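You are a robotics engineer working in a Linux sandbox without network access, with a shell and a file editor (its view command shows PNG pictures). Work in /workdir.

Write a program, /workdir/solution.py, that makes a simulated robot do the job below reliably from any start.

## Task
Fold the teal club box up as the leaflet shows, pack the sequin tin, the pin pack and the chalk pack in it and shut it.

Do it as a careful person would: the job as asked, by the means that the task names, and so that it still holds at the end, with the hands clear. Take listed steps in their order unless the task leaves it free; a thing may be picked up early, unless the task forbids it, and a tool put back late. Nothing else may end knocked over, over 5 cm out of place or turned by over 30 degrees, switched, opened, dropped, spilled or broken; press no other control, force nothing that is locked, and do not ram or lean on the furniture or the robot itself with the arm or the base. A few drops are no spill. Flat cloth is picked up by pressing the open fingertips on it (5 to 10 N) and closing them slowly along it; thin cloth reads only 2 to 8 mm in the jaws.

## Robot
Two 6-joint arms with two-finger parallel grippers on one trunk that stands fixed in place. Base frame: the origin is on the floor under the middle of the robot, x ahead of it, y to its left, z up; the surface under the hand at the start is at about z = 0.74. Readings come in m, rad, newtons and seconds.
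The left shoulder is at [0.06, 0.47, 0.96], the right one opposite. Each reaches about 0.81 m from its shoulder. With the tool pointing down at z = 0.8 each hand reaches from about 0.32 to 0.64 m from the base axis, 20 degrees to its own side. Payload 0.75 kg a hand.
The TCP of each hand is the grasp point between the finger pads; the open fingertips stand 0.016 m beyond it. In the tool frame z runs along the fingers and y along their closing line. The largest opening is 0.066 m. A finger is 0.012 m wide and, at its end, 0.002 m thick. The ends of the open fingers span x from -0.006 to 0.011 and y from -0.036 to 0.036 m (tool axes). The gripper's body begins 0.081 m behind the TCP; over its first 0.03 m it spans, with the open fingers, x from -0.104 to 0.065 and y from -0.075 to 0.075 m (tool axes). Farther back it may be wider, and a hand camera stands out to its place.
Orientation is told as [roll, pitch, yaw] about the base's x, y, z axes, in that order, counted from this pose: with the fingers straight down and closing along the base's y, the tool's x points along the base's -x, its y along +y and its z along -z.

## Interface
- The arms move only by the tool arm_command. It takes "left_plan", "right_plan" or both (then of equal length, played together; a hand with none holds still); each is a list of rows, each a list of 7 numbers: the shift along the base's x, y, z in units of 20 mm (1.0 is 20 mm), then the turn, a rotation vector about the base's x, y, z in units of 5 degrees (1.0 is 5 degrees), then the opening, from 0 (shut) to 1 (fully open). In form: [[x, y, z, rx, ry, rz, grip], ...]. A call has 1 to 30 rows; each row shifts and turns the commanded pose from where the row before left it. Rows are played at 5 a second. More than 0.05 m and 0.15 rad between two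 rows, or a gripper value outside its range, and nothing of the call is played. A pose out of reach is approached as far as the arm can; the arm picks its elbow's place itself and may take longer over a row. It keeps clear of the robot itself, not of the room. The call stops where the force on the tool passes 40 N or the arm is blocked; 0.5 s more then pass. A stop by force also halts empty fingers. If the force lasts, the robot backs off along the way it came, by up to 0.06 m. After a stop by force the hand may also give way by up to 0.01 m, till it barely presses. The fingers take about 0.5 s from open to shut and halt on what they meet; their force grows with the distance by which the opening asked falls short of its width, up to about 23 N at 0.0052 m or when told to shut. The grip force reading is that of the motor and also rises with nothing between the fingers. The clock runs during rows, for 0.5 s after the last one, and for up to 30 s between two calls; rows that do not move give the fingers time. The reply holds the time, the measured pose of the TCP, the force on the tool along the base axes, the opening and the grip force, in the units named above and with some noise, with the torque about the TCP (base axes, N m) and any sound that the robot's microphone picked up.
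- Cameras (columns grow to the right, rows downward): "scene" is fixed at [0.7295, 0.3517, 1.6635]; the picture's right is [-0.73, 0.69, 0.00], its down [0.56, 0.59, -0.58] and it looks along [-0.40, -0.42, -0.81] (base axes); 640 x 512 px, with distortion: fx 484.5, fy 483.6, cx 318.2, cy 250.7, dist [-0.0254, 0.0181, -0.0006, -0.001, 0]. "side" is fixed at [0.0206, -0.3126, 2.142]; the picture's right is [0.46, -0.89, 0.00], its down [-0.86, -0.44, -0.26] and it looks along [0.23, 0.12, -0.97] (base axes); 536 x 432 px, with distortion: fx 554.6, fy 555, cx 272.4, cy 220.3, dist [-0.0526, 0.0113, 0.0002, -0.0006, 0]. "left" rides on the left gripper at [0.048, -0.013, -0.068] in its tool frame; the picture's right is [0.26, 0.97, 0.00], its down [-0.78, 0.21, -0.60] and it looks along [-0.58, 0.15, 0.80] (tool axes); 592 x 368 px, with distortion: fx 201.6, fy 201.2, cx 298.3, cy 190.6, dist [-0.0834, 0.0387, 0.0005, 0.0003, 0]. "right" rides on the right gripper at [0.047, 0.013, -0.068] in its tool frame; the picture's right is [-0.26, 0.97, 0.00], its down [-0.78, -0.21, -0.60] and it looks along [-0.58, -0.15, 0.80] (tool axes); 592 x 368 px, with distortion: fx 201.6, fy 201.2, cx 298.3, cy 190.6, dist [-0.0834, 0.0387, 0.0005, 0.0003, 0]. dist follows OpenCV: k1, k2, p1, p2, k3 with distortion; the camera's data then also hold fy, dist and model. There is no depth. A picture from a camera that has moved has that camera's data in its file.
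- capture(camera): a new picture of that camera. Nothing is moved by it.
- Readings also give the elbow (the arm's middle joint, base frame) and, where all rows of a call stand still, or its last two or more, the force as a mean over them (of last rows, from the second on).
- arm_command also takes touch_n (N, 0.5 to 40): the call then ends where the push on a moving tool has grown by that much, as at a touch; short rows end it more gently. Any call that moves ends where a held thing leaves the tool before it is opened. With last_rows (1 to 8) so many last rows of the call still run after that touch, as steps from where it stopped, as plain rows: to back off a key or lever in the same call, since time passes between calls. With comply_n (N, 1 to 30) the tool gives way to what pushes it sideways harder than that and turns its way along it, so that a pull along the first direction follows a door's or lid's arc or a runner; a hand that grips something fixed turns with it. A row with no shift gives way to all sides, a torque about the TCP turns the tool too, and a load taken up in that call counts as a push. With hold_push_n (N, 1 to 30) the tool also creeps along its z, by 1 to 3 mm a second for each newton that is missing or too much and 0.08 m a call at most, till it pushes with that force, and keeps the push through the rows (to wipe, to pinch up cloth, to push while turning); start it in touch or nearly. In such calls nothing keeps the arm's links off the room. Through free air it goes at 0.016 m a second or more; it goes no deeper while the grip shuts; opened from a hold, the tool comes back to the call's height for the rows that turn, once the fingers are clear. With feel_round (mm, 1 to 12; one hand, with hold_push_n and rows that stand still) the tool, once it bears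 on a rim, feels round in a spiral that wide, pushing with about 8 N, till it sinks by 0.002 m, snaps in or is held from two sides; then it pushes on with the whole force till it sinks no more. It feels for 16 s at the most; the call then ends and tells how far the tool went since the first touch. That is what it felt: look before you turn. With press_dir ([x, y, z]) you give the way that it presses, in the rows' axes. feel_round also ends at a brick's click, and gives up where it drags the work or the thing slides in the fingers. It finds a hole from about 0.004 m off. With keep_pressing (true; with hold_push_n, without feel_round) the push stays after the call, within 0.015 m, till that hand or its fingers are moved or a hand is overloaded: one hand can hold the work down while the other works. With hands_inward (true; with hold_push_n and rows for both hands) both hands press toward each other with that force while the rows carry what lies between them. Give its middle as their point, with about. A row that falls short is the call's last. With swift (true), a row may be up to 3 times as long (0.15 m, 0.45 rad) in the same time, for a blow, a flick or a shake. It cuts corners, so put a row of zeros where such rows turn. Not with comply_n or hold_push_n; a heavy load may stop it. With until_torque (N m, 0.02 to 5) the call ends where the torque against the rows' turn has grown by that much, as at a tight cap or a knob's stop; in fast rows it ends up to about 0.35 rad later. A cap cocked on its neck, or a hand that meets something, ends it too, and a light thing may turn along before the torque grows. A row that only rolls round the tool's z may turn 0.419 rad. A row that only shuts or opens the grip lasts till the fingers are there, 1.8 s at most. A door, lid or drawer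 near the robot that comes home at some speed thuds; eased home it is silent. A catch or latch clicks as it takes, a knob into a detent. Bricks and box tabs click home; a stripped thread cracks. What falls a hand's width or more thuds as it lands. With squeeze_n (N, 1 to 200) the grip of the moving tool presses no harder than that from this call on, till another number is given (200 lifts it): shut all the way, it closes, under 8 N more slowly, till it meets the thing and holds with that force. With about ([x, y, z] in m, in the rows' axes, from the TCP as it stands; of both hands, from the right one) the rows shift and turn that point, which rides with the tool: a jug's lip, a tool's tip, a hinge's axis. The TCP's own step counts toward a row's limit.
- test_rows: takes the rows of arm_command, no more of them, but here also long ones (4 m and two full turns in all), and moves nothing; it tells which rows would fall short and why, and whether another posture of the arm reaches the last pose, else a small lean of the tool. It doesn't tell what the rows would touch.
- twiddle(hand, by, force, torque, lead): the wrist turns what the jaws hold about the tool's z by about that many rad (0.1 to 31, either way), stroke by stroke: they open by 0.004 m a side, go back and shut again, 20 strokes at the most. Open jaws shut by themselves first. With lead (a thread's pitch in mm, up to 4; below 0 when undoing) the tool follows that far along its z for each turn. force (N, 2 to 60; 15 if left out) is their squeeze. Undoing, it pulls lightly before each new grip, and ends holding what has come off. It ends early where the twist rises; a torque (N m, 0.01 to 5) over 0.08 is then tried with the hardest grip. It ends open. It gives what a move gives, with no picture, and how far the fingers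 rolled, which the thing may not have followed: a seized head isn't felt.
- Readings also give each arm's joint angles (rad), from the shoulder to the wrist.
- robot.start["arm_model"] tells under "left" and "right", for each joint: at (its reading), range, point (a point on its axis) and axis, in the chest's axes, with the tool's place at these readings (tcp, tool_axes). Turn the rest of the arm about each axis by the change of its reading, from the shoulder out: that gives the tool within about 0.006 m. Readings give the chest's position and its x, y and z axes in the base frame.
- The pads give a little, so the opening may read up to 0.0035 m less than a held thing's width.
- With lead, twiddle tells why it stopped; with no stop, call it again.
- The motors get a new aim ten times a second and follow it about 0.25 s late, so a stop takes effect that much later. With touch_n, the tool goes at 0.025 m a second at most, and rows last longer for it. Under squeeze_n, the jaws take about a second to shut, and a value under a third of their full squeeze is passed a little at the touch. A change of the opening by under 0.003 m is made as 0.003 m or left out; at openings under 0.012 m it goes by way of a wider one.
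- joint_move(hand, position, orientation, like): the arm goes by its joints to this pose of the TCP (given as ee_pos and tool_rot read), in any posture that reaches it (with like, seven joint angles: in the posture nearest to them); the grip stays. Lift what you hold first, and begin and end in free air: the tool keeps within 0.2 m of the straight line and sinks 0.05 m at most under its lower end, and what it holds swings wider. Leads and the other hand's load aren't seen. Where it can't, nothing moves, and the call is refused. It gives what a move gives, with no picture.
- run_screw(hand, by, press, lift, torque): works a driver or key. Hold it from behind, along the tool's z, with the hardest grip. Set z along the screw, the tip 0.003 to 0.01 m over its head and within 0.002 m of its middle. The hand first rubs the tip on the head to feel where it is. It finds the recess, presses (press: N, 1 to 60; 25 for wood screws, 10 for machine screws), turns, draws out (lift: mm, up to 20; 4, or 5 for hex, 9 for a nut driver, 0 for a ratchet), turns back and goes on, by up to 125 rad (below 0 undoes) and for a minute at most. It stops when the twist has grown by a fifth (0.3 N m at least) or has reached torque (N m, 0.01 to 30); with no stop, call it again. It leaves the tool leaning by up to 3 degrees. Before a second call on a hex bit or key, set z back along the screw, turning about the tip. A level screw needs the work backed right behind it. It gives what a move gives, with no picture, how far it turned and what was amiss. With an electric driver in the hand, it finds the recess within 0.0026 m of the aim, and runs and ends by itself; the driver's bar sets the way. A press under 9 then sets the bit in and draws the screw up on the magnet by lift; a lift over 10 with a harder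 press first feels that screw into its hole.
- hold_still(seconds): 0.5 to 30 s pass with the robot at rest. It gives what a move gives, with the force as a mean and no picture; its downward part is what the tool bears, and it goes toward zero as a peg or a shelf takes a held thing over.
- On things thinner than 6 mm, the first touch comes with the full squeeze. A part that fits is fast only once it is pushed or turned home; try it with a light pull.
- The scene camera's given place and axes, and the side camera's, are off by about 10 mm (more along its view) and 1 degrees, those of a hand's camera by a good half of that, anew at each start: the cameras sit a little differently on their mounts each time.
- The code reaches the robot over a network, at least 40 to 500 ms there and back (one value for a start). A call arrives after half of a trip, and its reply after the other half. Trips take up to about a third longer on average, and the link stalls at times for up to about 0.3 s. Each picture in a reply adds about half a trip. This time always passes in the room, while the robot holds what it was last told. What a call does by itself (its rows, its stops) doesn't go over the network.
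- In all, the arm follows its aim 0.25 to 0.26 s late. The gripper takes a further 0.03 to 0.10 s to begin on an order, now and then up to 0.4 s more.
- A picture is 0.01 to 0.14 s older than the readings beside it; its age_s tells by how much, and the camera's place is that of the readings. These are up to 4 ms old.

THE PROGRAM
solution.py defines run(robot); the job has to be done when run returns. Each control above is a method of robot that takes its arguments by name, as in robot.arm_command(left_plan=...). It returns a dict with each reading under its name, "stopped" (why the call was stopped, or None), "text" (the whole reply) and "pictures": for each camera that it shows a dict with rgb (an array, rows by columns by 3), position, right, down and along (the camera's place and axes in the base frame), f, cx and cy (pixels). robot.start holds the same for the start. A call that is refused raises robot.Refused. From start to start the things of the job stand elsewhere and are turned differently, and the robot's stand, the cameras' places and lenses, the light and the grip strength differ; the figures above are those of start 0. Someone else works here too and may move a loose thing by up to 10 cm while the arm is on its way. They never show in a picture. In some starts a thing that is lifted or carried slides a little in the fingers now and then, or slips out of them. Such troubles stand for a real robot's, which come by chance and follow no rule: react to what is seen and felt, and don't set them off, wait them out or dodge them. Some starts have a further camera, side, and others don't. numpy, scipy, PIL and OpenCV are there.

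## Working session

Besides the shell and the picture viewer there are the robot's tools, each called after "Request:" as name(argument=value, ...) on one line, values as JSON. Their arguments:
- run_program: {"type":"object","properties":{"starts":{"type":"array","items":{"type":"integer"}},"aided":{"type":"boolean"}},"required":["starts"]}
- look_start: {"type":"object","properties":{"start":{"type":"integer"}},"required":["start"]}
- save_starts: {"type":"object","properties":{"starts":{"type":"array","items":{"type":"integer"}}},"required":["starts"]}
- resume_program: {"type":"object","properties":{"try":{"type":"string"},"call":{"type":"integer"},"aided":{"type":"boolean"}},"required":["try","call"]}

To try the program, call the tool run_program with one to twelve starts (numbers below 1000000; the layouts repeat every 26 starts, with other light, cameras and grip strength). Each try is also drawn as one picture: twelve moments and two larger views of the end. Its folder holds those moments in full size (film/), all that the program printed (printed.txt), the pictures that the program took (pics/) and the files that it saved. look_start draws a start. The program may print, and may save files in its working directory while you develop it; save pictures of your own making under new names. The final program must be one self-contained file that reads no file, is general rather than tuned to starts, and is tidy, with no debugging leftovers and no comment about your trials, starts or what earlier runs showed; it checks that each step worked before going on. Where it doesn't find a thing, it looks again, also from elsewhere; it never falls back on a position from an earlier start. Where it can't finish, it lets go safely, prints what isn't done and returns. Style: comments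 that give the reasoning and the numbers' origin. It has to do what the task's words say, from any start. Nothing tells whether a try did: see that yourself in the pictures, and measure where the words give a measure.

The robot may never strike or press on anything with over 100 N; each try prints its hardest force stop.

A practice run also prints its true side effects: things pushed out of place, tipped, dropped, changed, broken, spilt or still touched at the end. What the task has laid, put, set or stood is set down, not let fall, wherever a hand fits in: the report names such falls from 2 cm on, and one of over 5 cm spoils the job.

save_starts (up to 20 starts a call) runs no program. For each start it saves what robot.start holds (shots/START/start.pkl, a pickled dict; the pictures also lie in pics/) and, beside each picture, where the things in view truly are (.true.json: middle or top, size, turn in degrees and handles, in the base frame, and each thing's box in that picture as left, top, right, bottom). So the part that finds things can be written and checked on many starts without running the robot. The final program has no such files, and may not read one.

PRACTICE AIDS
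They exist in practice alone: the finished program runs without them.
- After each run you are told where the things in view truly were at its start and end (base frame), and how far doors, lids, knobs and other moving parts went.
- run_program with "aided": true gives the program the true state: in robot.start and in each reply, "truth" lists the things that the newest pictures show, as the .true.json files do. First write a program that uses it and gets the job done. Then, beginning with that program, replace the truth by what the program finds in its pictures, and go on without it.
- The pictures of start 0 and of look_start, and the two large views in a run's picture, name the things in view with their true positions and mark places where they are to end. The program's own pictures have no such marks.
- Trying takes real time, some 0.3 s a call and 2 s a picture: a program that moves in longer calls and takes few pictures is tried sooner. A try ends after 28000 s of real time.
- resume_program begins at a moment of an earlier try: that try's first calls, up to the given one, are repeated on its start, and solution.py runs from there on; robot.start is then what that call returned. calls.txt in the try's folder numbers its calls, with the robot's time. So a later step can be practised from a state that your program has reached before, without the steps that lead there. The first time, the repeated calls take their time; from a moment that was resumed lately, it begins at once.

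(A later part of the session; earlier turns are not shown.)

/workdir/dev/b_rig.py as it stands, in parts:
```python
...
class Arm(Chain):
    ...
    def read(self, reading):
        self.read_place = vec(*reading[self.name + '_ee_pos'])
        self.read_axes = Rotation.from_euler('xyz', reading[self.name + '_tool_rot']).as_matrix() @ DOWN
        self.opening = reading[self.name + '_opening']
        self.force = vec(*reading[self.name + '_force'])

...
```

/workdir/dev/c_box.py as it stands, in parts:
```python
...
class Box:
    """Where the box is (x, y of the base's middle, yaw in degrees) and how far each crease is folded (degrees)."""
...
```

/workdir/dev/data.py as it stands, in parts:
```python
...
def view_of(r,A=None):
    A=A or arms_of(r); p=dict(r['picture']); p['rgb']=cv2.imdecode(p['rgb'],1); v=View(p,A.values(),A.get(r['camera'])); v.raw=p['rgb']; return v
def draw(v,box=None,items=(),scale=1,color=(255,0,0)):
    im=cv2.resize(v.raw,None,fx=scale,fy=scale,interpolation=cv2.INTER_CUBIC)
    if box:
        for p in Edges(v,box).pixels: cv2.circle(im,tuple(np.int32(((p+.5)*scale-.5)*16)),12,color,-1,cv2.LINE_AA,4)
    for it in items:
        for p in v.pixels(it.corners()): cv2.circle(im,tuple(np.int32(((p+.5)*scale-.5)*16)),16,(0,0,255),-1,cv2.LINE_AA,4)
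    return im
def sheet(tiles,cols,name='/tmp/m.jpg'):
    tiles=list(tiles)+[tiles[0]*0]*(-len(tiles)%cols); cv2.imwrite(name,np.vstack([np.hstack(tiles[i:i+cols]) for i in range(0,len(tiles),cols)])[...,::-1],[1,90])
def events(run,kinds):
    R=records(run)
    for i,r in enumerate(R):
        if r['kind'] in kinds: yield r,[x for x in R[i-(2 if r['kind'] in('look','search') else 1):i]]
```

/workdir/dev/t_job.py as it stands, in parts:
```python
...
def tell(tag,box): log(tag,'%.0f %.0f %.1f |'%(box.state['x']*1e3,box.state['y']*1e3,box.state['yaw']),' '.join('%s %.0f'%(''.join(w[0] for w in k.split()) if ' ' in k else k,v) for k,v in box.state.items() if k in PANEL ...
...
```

```bash
cd /workdir/dev; cat h_pack.py i_shut.py off.py dry.py t_all.py; ls /workdir/runs | tail -8; df -h /workdir | tail -1
```

```text
# ---------------------------------------------------------------- packing

SQUEEZE = 9     # N; light cartons are spoilt by a hard grip
# Where the things go in the box (mm), long sides along x. This leaves room for the fingers, the wings and the flap.
PLACES = {'sequin tin': (-38, 22), 'pin pack': (33, 26), 'chalk pack': (0, -28)}


class Packer(Folder):

    def item_grips(self, arm, item, lean, yaws, opening):
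        """Grips across an item's width, leaning along its length, with the fingertips 4 mm over its floor."""
        foot = vec(*item.pose[:2], item.floor + .004)
        way = Way(self.box, foot + UP * .08, opening).to(foot + UP * .02).to(foot, step=.005)
        grips = [Grip(arm, tool_axes(leaning(level(yaw), lean), level(yaw + 90)), 0, -abs(lean) * .012) for yaw in yaws]
        return rated(grips, [way], self.obstacles(item.name))

    def carrying_grips(self, item, goals):
        """The best grips to take an item and to set it down, and at which of the goals. The lean is the same in both."""
        choices, width = [], item.size[1]
        self.room.free_spots.append(item.pose[:2])
        turns = range(0, 360, 20 if item.round and item.floor == TABLE else 180)
        for arm, lean in product(self.arms.values(), range(-40, 41, 10)):
            picks = self.item_grips(arm, item, lean, item.pose[2] + vec(*turns), FULL_OPENING if item.floor == TABLE else width + .01)
            for goal in goals if picks else ():
                places = self.item_grips(arm, goal, lean, goal.pose[2] + vec(0, 180), width + .008)
                choices += [(pick, place, goal) for pick, place in product(picks, places)]
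        if not choices:
            raise Trouble(f'no hand can take the {item.name} to its place')
        return max(choices, key=lambda choice: choice[0].merit + choice[1].merit)

    def carry(self, name, goals):
        """Takes an item to one of the goals. It is looked at once more from just above, as it may have been moved."""
        self.let_go()
        for _ in range(6):
            item = self.items.get(name) or self.search(name)
            pick, place, goal = self.carrying_grips(item, goals)
            arm, width = pick.arm, item.size[1]
            self.approach(pick)
            if self.sight(arm, item) and item.offset(self.items[name]) < .003:
                break
        else:
            raise Trouble(f'the {name} is not where it was seen')
        if self.follow(pick, pick.ways[0])[2] > .005:
            raise Trouble(f'the fingers do not get round the {name}')
        self.view(arm.name)  # DEBUG
        self.jaws(arm, 0, squeeze_n=SQUEEZE)
        self.jaws(arm, 0)
        say(self, 'grip %s %.1f %.1f' % (name, arm.opening * 1e3, self.reply[arm.name + '_finger_force']), pick)
        del self.items[name]
        if abs(arm.opening - width) > .006:
            raise Trouble(f'the {name} is not gripped across its width')
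        here, axes = arm.pose(arm.q)
        arm.load = (item.corners() - here) @ axes
        try:
            self.follow(pick, Way(self.box, pick.ways[0].points[-1], width).by(UP * .02, step=.005).by(UP * .06))
            self.view(arm.name)  # DEBUG
            self.set_down(place, goal)
        except Trouble:
            if arm.load is not None and arm.opening > width - .008:
                self.set_down(pick, item, True)
            raise

    def set_down(self, grip, goal, anyhow=False):
        arm, width, (top, *_, foot) = grip.arm, goal.size[1], grip.ways[0].points
        if norm(arm.tip() - top) > .02:
            self.go(arm, arm.postures(vec(*arm.tip()[:2], max(arm.tip()[2], top[2])), arm.pose(arm.q)[1], 0), width) if anyhow else None
            if arm_gap(self.other(arm).balls(self.other(arm).q, FULL_OPENING), grip.swept) < .05:
                self.park(self.other(arm))
            self.go(arm, arm.postures(top, grip.axes, 0), width)
        self.settle(arm)
        if arm.opening < width - .008:
            raise Trouble(f'the {goal.name} slipped out of the fingers')
        if goal.floor > TABLE and not anyhow:
            self.confirm(arm)
        down = Way(self.box, top, width).to(foot + UP * .02).to(foot, step=.004).to(force=-UP * 3, rows=2).to(rows=2)
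        miss = self.follow(grip, down)
        say(self, 'down', grip)
        if miss[2] > .009 and not anyhow:
            raise Trouble(f'the {goal.name} does not reach the floor')
        arm.load = None
        self.jaws(arm, width + .008)
        self.follow(grip, Way(self.box, grip.tip(), width + .008).to(foot + UP * .025, step=.006).to(top))
        self.jaws(arm, FULL_OPENING, squeeze_n=200)
        self.sight(arm, goal)

    def set_aside(self, name, wanted, boxes):
        """Puts an item on bare table near the wanted place and clear of the boxes."""
        item, others = self.items[name], self.obstacles(name)
        spots = np.array(list(product(steps(.36, .58, .01), steps(-.62, .62, .01), [TABLE])))
        gaps = [box.distance(spots) - .07 for box in boxes] + [other.distance(spots) - .065 for other in others]
        spots = spots[(np.min(gaps, axis=0) > 0) & self.bare(spots, item)]
        spots = spots[np.argsort(norm(spots - wanted, axis=1))[:21:10]]
        self.carry(name, [Item(name, (*spot[:2], yaw)) for spot in spots for yaw in (0, 30, -30)])

    def clear_table(self):
        """Finds the items and takes them out of the way of the flat blank and of the hands that work round it."""
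        for name in SIZES:
            self.search(name)
        poses = [self.stage_pose(stage) for stage in ('sides', 'front', 'lid')]
        boxes = [self.box.changed(dict(zip(POSE, pose))) for pose in poses[:2]] + self.underway(poses[0])[::2]
        for name in SIZES:
            def clear():
                corners = (self.items.get(name) or self.search(name)).corners()
                return min(box.distance(corners).min() - (.028 if box in boxes[:2] else .014) for box in boxes) > 0
            self.until(clear, lambda: self.set_aside(name, self.items[name].middle, boxes), None, f'the {name} is in the way')

    def packed(self, name):
        """Whether an item lies in the box, with room round it for the wings and the flap."""
        item = self.items.get(name) or self.search(name)
        x, y, _ = ((item.corners() - self.box.middle) @ self.box.axes).T / MM
        return np.abs(x).max() < 77 and -65 < y.min() and y.max() < 76 and item.floor < TABLE + .008

    def pack(self, name):
        def step():
            self.bring(self.stage_pose('shut'), 1 if self.setbacks else 2)
            x, y = PLACES[name]
            spot = self.box.at('base', x if self.lid_left else -x, y)
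            goals = [Item(name, (*spot[:2], self.box.pose[2]), TABLE + CARD)]
            try:
                self.carrying_grips(self.items[name], goals)
            except Trouble:
                self.set_aside(name, vec(.42, np.copysign(.36, self.items[name].pose[1]), TABLE), [self.box])
            self.carry(name, goals)
        self.until(lambda: self.packed(name), step, {}, f'the {name} is not in the box', 5)


# ---------------------------------------------------------------- shutting

HALF_SHUT = 155     # degrees of the back wall's and the lid's creases together; the flap is then just over the front wall


def lid_turn(box):
    return box.state['back'] + box.state['lid']


def closing_way(box):
    """The shut fingers push on the lid's outer face. The back wall turns first, till the back ears stop it; the push
    moves toward the hinge meanwhile, so that the wall is upright before the wings come down past those ears."""
    first, out, way = min(lid_turn(box), HALF_SHUT - 6), box.axes[:, 1], None
    for total in steps(first, HALF_SHUT, 3):
        back = np.interp(total, [first, max(118, first + 5)], [box.state['back'], 91])
        bent = box.changed({'back': back, 'lid': total - min(back, 90)})
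        point = bent.at('lid', 0, 284 - np.interp(total, [22, 38, 50, 80, 118, 160], [12, 28, 30, 45, 85, 90]), -3.5)
        if not way:
            way = Way(box, point + out * .05 + UP * np.interp(total, [90, 150], [.01, .05])).to(point + out * .01, step=.01)
        way.to(point, crease_force(bent, 'back' if back < 90 else 'lid', point), box=bent,
               turn=box.axes[:, 0] * rad(np.interp(total, [110, 180], [0, 5])))
    return way


def stopping_grips(arm, box, wall, things):
    """Grips whose open fingertips stand just off the front or the back wall, so that the box cannot slide that way."""
    sign, height = (1, 42) if wall == 'back' else (-1, 32)
    out, spot = box.axes[:, 1] * sign, box.at('base', 0, 85 * sign, height)
    way = Way(box, spot + out * .03 + UP * .06, FULL_OPENING).to(spot + out * .015).to(spot + out * .0045, step=.003).to(rows=2)
    return rated([Grip(arm, tool_axes(leaning(-out, tilt), box.axes[:, 0] * way_round), 0, -abs(tilt - 40) * .01)
                  for tilt in (20, 30, 40, 50) for way_round in (1, -1)], [way], things)


def tucking_ways(box):
    """The jaws straddle the lid's front corner, one fingertip on the lid and the leading one 28 mm down the flap.
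    They take the lid over, push the flap in past upright, and lower it inside the front wall."""
    out, span = box.axes[:, 1], .052

    def straddling(gape, flap, back):
        bent = box.changed({'back': back, 'lid': 180 - back - gape, 'flap': flap})
        point = bent.at('flap', 0, 310.5, -1.5)
        tilt = deg(np.arcsin((point - bent.at('lid', 0, 282.5, -1.5)) @ bent.inward('lid') / span)) - gape
        return bent, point, box.axes[:, 0] * rad(tilt - 15)

    gape, flap, back = 180 - lid_turn(box), box.state['flap'], box.state['back']
    bent, point, turn = straddling(gape, flap, back)
    point = point + bent.away('lid') * .006
    take = Way(box, point - out * .02 + UP * .06, span, turn=turn).to(point + UP * .012).to(point, step=.004)
    bent, point, turn = straddling(gape - 4, flap, back)
    take.to(point + bent.away('lid') * .004, -UP * 1.5, turn=turn, step=.004).to(rows=2)
    push = take.onward()
    for angles in np.linspace((gape - 4, flap, back), (20, 112, 87), 10):
        bent, point, turn = straddling(*angles)
        push.to(point, out * np.interp(angles[1] - flap, [0, 25], [1, 3]) - UP * 1.5, box=bent, turn=turn)
    lower = push.to(rows=2).onward()
    for gape in steps(20, 11.5, 1.5):
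        bent, point, turn = straddling(gape, 112 - (20 - gape) * .7, 87)
        lower.to(point, (out - UP) * 2.5, box=bent, turn=turn)
    return [take, push, lower]


def pressing_way(box, grip):
    """For the fingertip on the lid, after the tuck: the hand turns about it, which lifts the other one out of the box,
    and it presses the lid home."""
    last = grip.ways[-1]
    point = grip.arm.point(grip.path(last).q[-1], pad(-grip.finger, last.openings[-1]))
    way = Way(box, point, last.openings[-1], -UP * 2.5, last.turns[-1]).to(turn=box.axes[:, 0] * rad(-23), opening=.062, rows=8)
    way.to(vec(*point[:2], TABLE + .051), -UP * 6, step=.003).to(force=-UP * 13, rows=3).to(rows=3)
    return way.by(UP * .003, force=ZERO, rows=3).by(UP * .02, step=.004).by(UP * .06)


class Shutter(Packer):

    def set_stop(self, grip):
        self.approach(grip)
        self.follow(grip, grip.ways[0])
        self.holds[grip.arm] = None
        say(self, 'stop', grip)

    def close_lid(self):
        box, out, things = self.box, self.box.axes[:, 1], self.obstacles()
        sweep = closing_way(box)
        tuck = best(rated(pad_grips(self.front_hand, -out, 15), tucking_ways(sweep.boxes[-1])[:1], things), 'the flap')
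        pushers = rated([Grip(self.lid_hand, tool_axes(leaning(-out, 50), box.axes[:, 0]) @ about(2, rad(roll)))
                         for roll in range(0, 360, 90)], [sweep], things)
        for grip in pushers:
            grip.merit += crowding(arm_gap(grip.swept[-1], tuck.swept))
        pusher, stop = best_pair(pushers, stopping_grips(self.front_hand, box, 'front', things))
        self.set_stop(stop)
        self.approach(pusher)
        self.confirm(pusher.arm)
        for piece in sweep.pieces(12):
            self.follow(pusher, piece)
            say(self, 'sweep', pusher, ['back', 'lid', 'flap'])
            if norm(pusher.arm.force) > 18:
                raise Trouble('the lid jams')
        self.holds[pusher.arm], self.box = None, sweep.boxes[-1]
        self.follow(stop, stop.ways[0].onward().by(UP * .01 - out * .04).by(UP * .05 - out * .03))
        self.look({'back': 91, 'lid': 66, 'flap': box.state['flap']}, [stop.arm] * 2)

        box, out = self.box, self.box.axes[:, 1]
        if lid_turn(box) < HALF_SHUT - 14:
            raise Trouble('the lid has not come over')
        take, push, lower = ways = tucking_ways(box)
        tuck = best(rated(pad_grips(self.front_hand, -out, 15), ways, things), 'the flap')
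        self.approach(tuck)
        self.follow(tuck, take)
        say(self, 'take', tuck)
        self.holds[tuck.arm] = None
        self.follow(pusher, sweep.onward().by((UP + out) * .02, force=ZERO).by(out * .07 + UP * .02))
        stop = best(stopping_grips(self.lid_hand, box, 'back', things), 'the back wall')
        self.set_stop(stop)
        for way in push, lower:
            self.follow(tuck, way)
            say(self, 'tuck', tuck)
        self.follow(Grip(tuck.arm, tuck.axes, -tuck.finger), pressing_way(box, tuck))
        self.follow(stop, stop.ways[0].onward().by(out * .03).by(UP * .06))
        self.holds.clear()
        self.box = box.changed({'back': 89, 'lid': 92, 'flap': 87})

    def press_lid(self):
        spot = self.box.at('lid', 0, 265, -1.5)
        way = Way(self.box, spot + UP * .06).to(spot + UP * .005).to(vec(*spot[:2], TABLE + .051), -UP * 6, step=.003)
        way.to(force=-UP * 16, rows=3).to(rows=3).by(UP * .003, force=ZERO, rows=3).by(UP * .06)
        grip = best([grip for arm in self.arms.values() for grip in rated(tip_grips(arm, spot, TILTS), [way], [])], 'the lid')
        self.approach(grip)
        self.confirm(grip.arm)
        self.follow(grip, way)

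    def shut(self):
        def step():
            if lid_turn(self.box) > 167:
                return self.press_lid()
            if lid_turn(self.box) < 25:
                self.fold_back()
            self.bring(self.stage_pose('shut'))
            self.close_lid()
        self.until(lambda: lid_turn(self.box) > 176.5, step, {'back': 89, 'lid': 92, 'flap': 87}, 'the lid does not stay shut', 5)
import os,sys,pickle
os.chdir('/workdir/dev')
src=''.join(open(f).read() for f in os.environ.get('PARTS','a_kin.py b_rig.py c_box.py d_see.py e_plan.py f_hands.py f_watch.py g_move.py g_fold.py h_pack.py i_shut.py j_job.py x_dbg.py t_job.py').split())
exec(src.replace("_f = open('out.txt', 'w')","_f = sys.stdout"))
class Fake:
    Refused=Exception
    def __init__(s,n=23): s.start=pickle.load(open('/workdir/shots/%d/start.pkl'%n,'rb'))
def load(run,name):
    u = _U(open('/workdir/runs/%s/%s.ckpt' % (run, name), 'rb')); u.robot = Counted(Fake()); u.robot.n, T, job = u.load(); TRUTH.update(T); return job
def desc(g):
    z=g.axes[:,2]; p=g.ways[0].points[-1]; q=g.path(g.ways[0]).q[-1]; away=deg(np.arctan2(*(p-g.arm.shoulder)[1::-1]))
    return '%s tilt %.0f head %.0f up_tool %s merit %.2f q %s'%(g.arm.name,deg(np.arccos(-z[2])),deg(np.arctan2(z[1],z[0]))-away,np.round(g.axes[2],2).tolist(),g.merit,deg(q))
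def why(g,ways,bare=FINGERS):
    arm=g.arm
    for i,way in enumerate(ways):
        for box,point,opening,force,turn in way.samples():
            q=arm.postures(point,spin(turn)@g.axes,opening,g.finger); b=arm.balls(q,opening); d=np.where(bare,1,box.distance(b)-BALL_RADII); r=bench_gap(b)
            print(i,(point-box.middle)@box.axes*1000,'q',deg(q),'room %.2f'%joint_room(q),'box %.0f@%d'%(d.min()*1e3,d.argmin()),'room %.0f@%d'%(r.min()*1e3,r.argmin()))
exec(open('/workdir/dev/off.py').read())
import json,glob
def say(*a,**k): pass
def mark(job,name): log('===',name,'cpu',time.process_time(),'rows',job.nrows)
class Dry(Job):
    nrows=0
    def put(self,arm,q,o): arm.read_place,arm.read_axes=arm.pose(q); arm.opening=o; arm.force=ZERO
    def play(self,paths,**o):
        for a,p in paths.items(): a.rows(p); self.put(a,p.q[-1],p.opening[-1])
        self.nrows+=max(map(len,paths.values()))+4; return True
    def jaws(self,arm,opening,**o):
        if 'squeeze_n' in o and not opening: self.w=min(self.items.values(),key=lambda i:norm(i.middle-arm.tip())).size[1]
        arm.opening=opening or getattr(self,'w',0); arm.goal=Path(arm.goal.q,opening); self.nrows+=6
    def take(self,r): pass
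    def view(self,c):
        class V: place=self.arms[c].point(self.arms[c].q,self.arms[c].camera[0])
        if os.environ.get('V'): log('view',c,(V.place-self.box.middle)*1e3,self.arms[c].read_axes[:,2]*10,self.arms[c].read_axes[:,0]*10)
        self.nrows+=5; return V
    def look(self,expected={},arms=None):
        if expected is None: return
        self.box_views(arms); self.box=self.box.changed(expected); tell('box',self.box)
    def confirm(self,arm): pass
    def sight(self,arm,item): self.items[item.name]=item; log('sight',arm.name,item.name,item.pose*[1e3,1e3,1],'tilt',deg(np.arccos(-arm.read_axes[2,2]))); return item
    def search(self,name): return self.items[name]
    def bare(self,spots,item): return spots[:,1]<.365
def dry(n):
    f=Fake(n); f.hold_still=lambda **k:None; job=Dry(f); job.reply=dict(f.start)
    T={t['name']:t for g in glob.glob('/workdir/shots/%d/pics/*.true.json'%n) for t in json.load(open(g))['things']}
    b=T['teal club box']; job.box=Box(dict(x=b['centre'][0],y=b['centre'][1],yaw=b['yaw'])); job.items={k:Item(k,(*T[k]['centre'][:2],T[k]['yaw'])) for k in SIZES if k in T}
    if len(job.items)<3: log('missing',n,set(SIZES)-set(job.items))
    job.park(); return job
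if __name__=='__main__':
    for n in map(int,sys.argv[1:]):
        log('START',n); job=dry(n)
        try: job.clear_table(); mark(job,'cleared'); job.fold_box(); [job.pack(k) for k in SIZES]; mark(job,'packed'); job.shut(); mark(job,'shut')
        except (Trouble,KeyError) as e: log('TROUBLE',repr(e))
def main(robot): truth(robot.start); whole(Aided(Counted(robot)))
059_start23
060_start0
060_start11
060_start12
060_start23
061_start0
061_start23
061_start9
/dev/vda        252G  2.4G   79G   3% /
```

```bash
cd /workdir/dev; cat > v1.py <<'E'
exec(open('/workdir/dev/data.py').read())
run=sys.argv[1]; E=list(events(run,['look']))
if len(sys.argv)==2:
    for i,(r,vs) in enumerate(E): tell('%d n%d %s'%(i,vs[0]['n'],[v['camera'][0] for v in vs]),Box(r['true']))
else:
    tiles=[]
    for i in map(int,sys.argv[2:]):
        r,vs=E[i]
        for x in vs:
            v=view_of(x); tiles.append(cv2.resize(v.raw,None,fx=1.6,fy=1.6,interpolation=cv2.INTER_CUBIC)[:420])
    sheet(tiles,2)
E
python3 v1.py 061_start23; python3 v1.py 061_start23 9 13 20
```

```text
0 n41 ['l', 'r'] 392 -147 -5.8 | 
1 n81 ['l', 'r'] 412 -69 -10.7 | 
2 n101 ['l', 'r'] 412 -69 -10.7 | rs 86 rfe -15 rbe -15
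3 n120 ['l', 'r'] 413 -69 -11.0 | rs 86 rfe -15 rbe -15 ls 86 lfe -16 lbe -16
4 n132 ['l', 'r'] 400 -64 0.2 | rs 86 rfe -15 rbe -15 ls 86 lfe -16 lbe -16
5 n147 ['l', 'r'] 400 -64 0.2 | rs 73 rfe -15 rbe 82 ls 86 lfe -16 lbe -16
6 n161 ['l', 'r'] 400 -64 0.1 | rs 73 rfe -15 rbe 98 ls 86 lfe -16 lbe -16
7 n176 ['l', 'r'] 400 -64 -0.0 | rs 73 rfe -15 rbe 98 ls 74 lfe -16 lbe 89
8 n191 ['l', 'r'] 400 -64 0.2 | rs 74 rfe 78 rbe 98 ls 74 lfe -16 lbe 89
9 n205 ['l', 'r'] 400 -63 0.3 | rs 74 rfe 78 rbe 98 ls 72 lfe 89 lbe 89
10 n224 ['l', 'r'] 400 -63 0.1 | front 54 top 10 rs 74 rfe 78 rbe 98 ls 73 lfe 89 lbe 89
11 n248 ['l', 'r'] 400 -63 0.0 | front 52 top 10 rs 86 rfe 84 rbe 98 ls 87 lfe 89 lbe 89
12 n266 ['l', 'r'] 401 -64 0.0 | front 90 top 80 inner 99 rs 89 rfe 90 rbe 98 ls 89 lfe 90 lbe 89
13 n278 ['l', 'r'] 418 -132 5.6 | front 90 top 80 inner 99 rs 89 rfe 90 rbe 98 ls 89 lfe 90 lbe 89
14 n297 ['l', 'r'] 418 -133 5.4 | front 90 top 80 inner 99 flap 68 rs 89 rfe 90 rbe 98 ls 89 lfe 90 lbe 89
15 n315 ['l', 'r'] 419 -132 5.3 | front 90 top 80 inner 99 flap 68 rs 89 rfe 90 rbe 98 rw 8 ls 89 lfe 90 lbe 89
16 n330 ['l', 'r'] 419 -131 5.3 | front 90 top 80 inner 98 flap 68 rs 89 rfe 90 rbe 98 rw 91 ls 89 lfe 90 lbe 89
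17 n349 ['l', 'r'] 419 -131 5.3 | front 90 top 80 inner 98 flap 68 rs 89 rfe 90 rbe 98 rw 91 ls 89 lfe 90 lbe 89 lw 87
18 n364 ['l', 'r'] 419 -131 5.3 | front 90 top 80 inner 98 back 34 lid 5 flap 56 rs 89 rfe 90 rbe 98 rw 91 ls 89 lfe 90 lbe 89 lw 87
19 n376 ['l', 'r'] 402 -8 2.3 | front 90 top 80 inner 98 back 34 lid 5 flap 56 rs 89 rfe 90 rbe 98 rw 90 ls 90 lfe 90 lbe 89 lw 87
20 n401 ['l', 'r'] 402 -8 2.3 | front 90 top 80 inner 98 back 34 lid 5 flap 56 rs 89 rfe 90 rbe 98 rw 90 ls 90 lfe 90 lbe 89 lw 87
21 n427 ['l', 'r'] 402 -8 2.3 | front 90 top 80 inner 98 back 34 lid 5 flap 56 rs 89 rfe 90 rbe 98 rw 90 ls 90 lfe 90 lbe 89 lw 87
22 n455 ['l', 'r'] 402 -9 3.0 | front 90 top 80 inner 98 back 34 lid 5 flap 56 rs 89 rfe 90 rbe 98 rw 90 ls 90 lfe 90 lbe 89 lw 87
23 n471 ['r', 'r'] 406 -17 2.3 | front 90 top 80 inner 98 back 90 lid 63 flap 56 rs 89 rfe 90 rbe 98 rw 90 ls 89 lfe 90 lbe 90 lw 87
24 n487 ['l', 'r'] 406 -18 1.9 | front 90 top 80 inner 98 back 88 lid 95 flap 85 rs 90 rfe 90 rbe 92 rw 90 ls 90 lfe 90 lbe 90 lw 88
25 n496 ['l', 'r'] 406 -18 1.9 | front 90 top 80 inner 98 back 88 lid 95 flap 85 rs 90 rfe 90 rbe 92 rw 90 ls 90 lfe 90 lbe 90 lw 88
```

View /tmp/m.jpg

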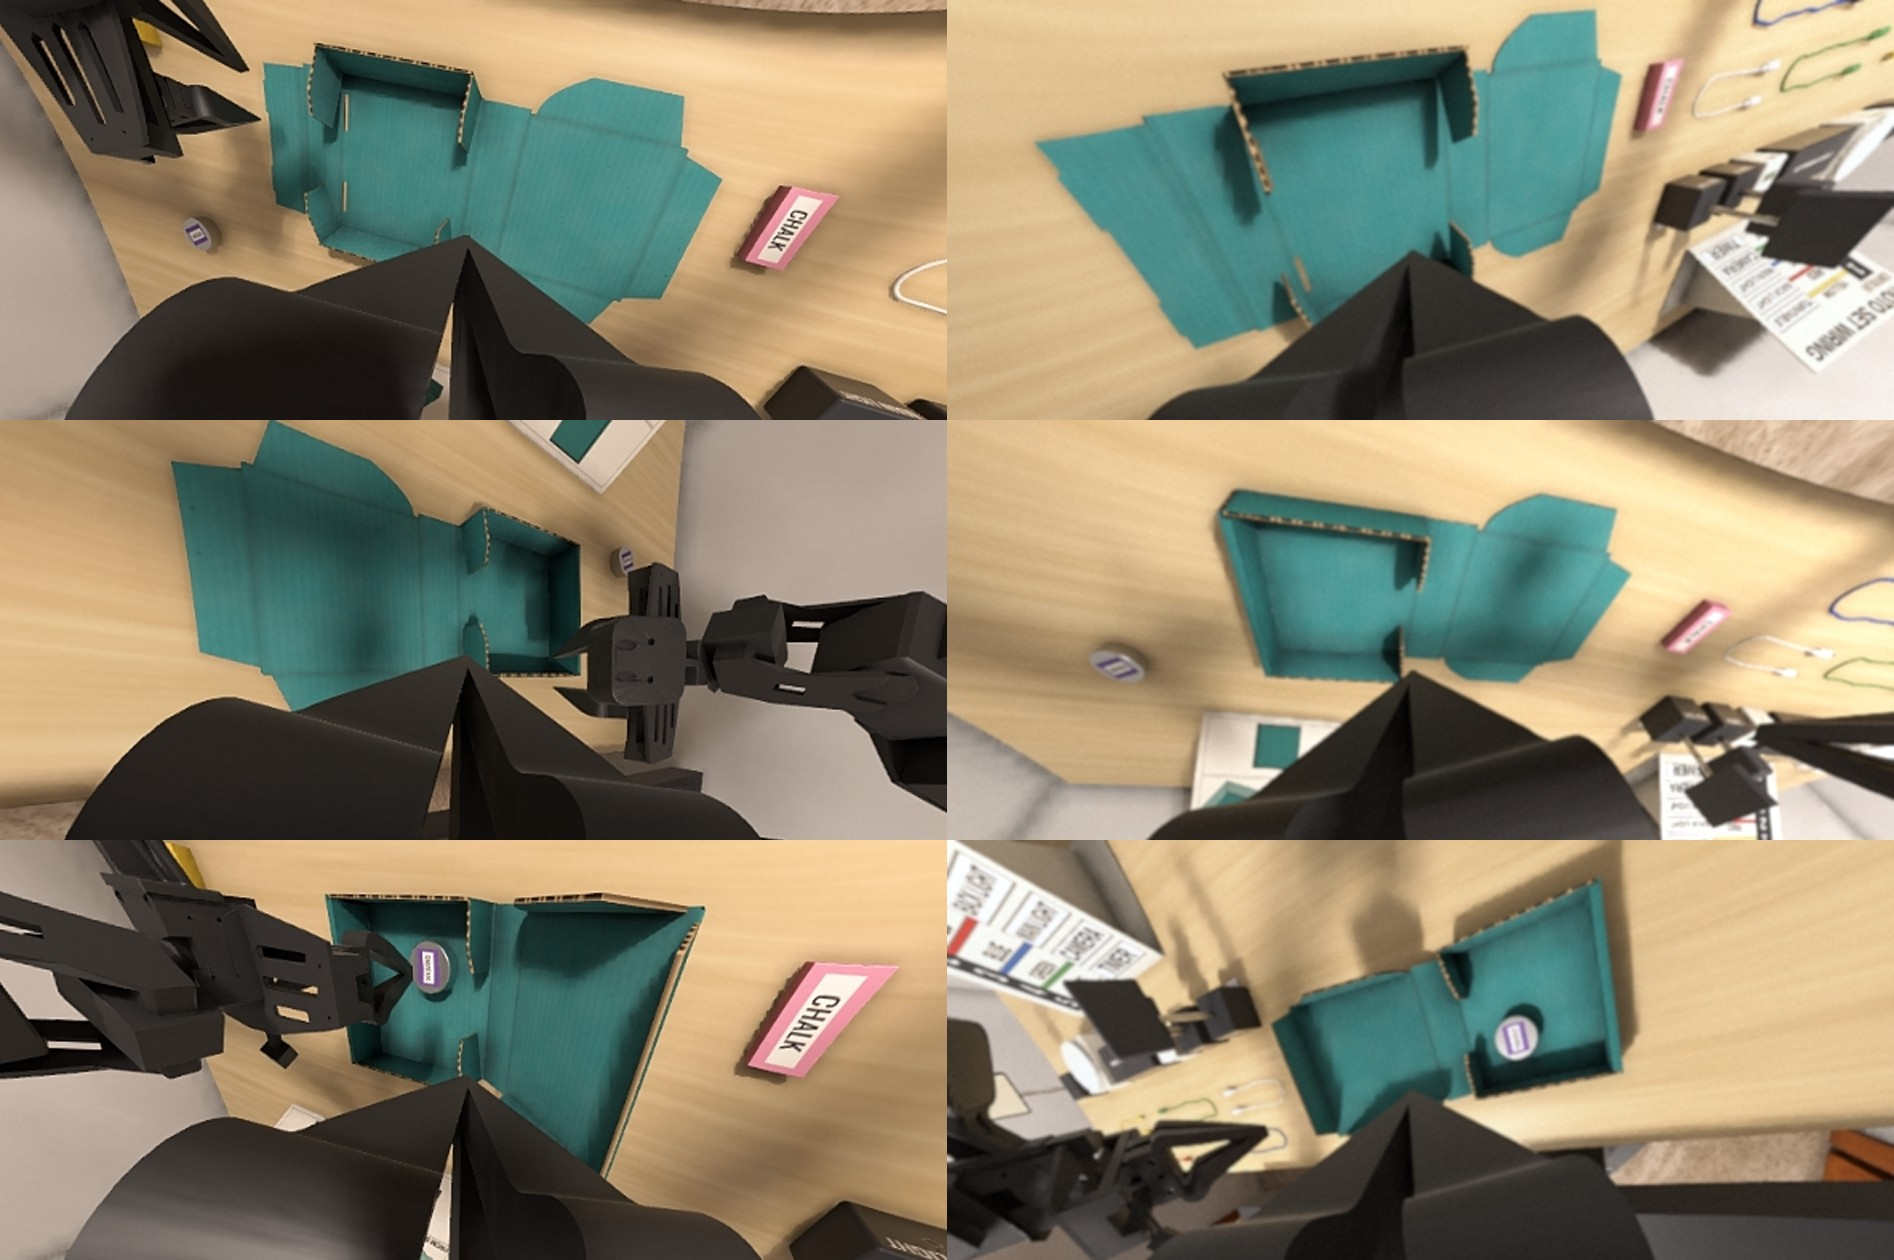

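```bash
cd /workdir/dev; cat > v2.py <<'E'
exec(open('/workdir/dev/data.py').read())
tiles=[]
for run,idx in (('061_start9',(1,3,4)),('061_start0',(0,1)),('061_start23',(2,))):
    E=list(events(run,['sight']))
    for i in idx:
        r,vs=E[i]; v=view_of(vs[0]); im=v.raw.copy(); im[v.free==0]//=2; tiles.append(im)
E=list(events('061_start9',['confirm']))
for i in (1,6,-2):
    r,vs=E[i]; v=view_of(vs[0]); im=draw(v,Box(r['before'])); im[v.free==0]//=2; tiles.append(im)
sheet(tiles,3)
E
python3 v2.py
```

```text
(no output)
```

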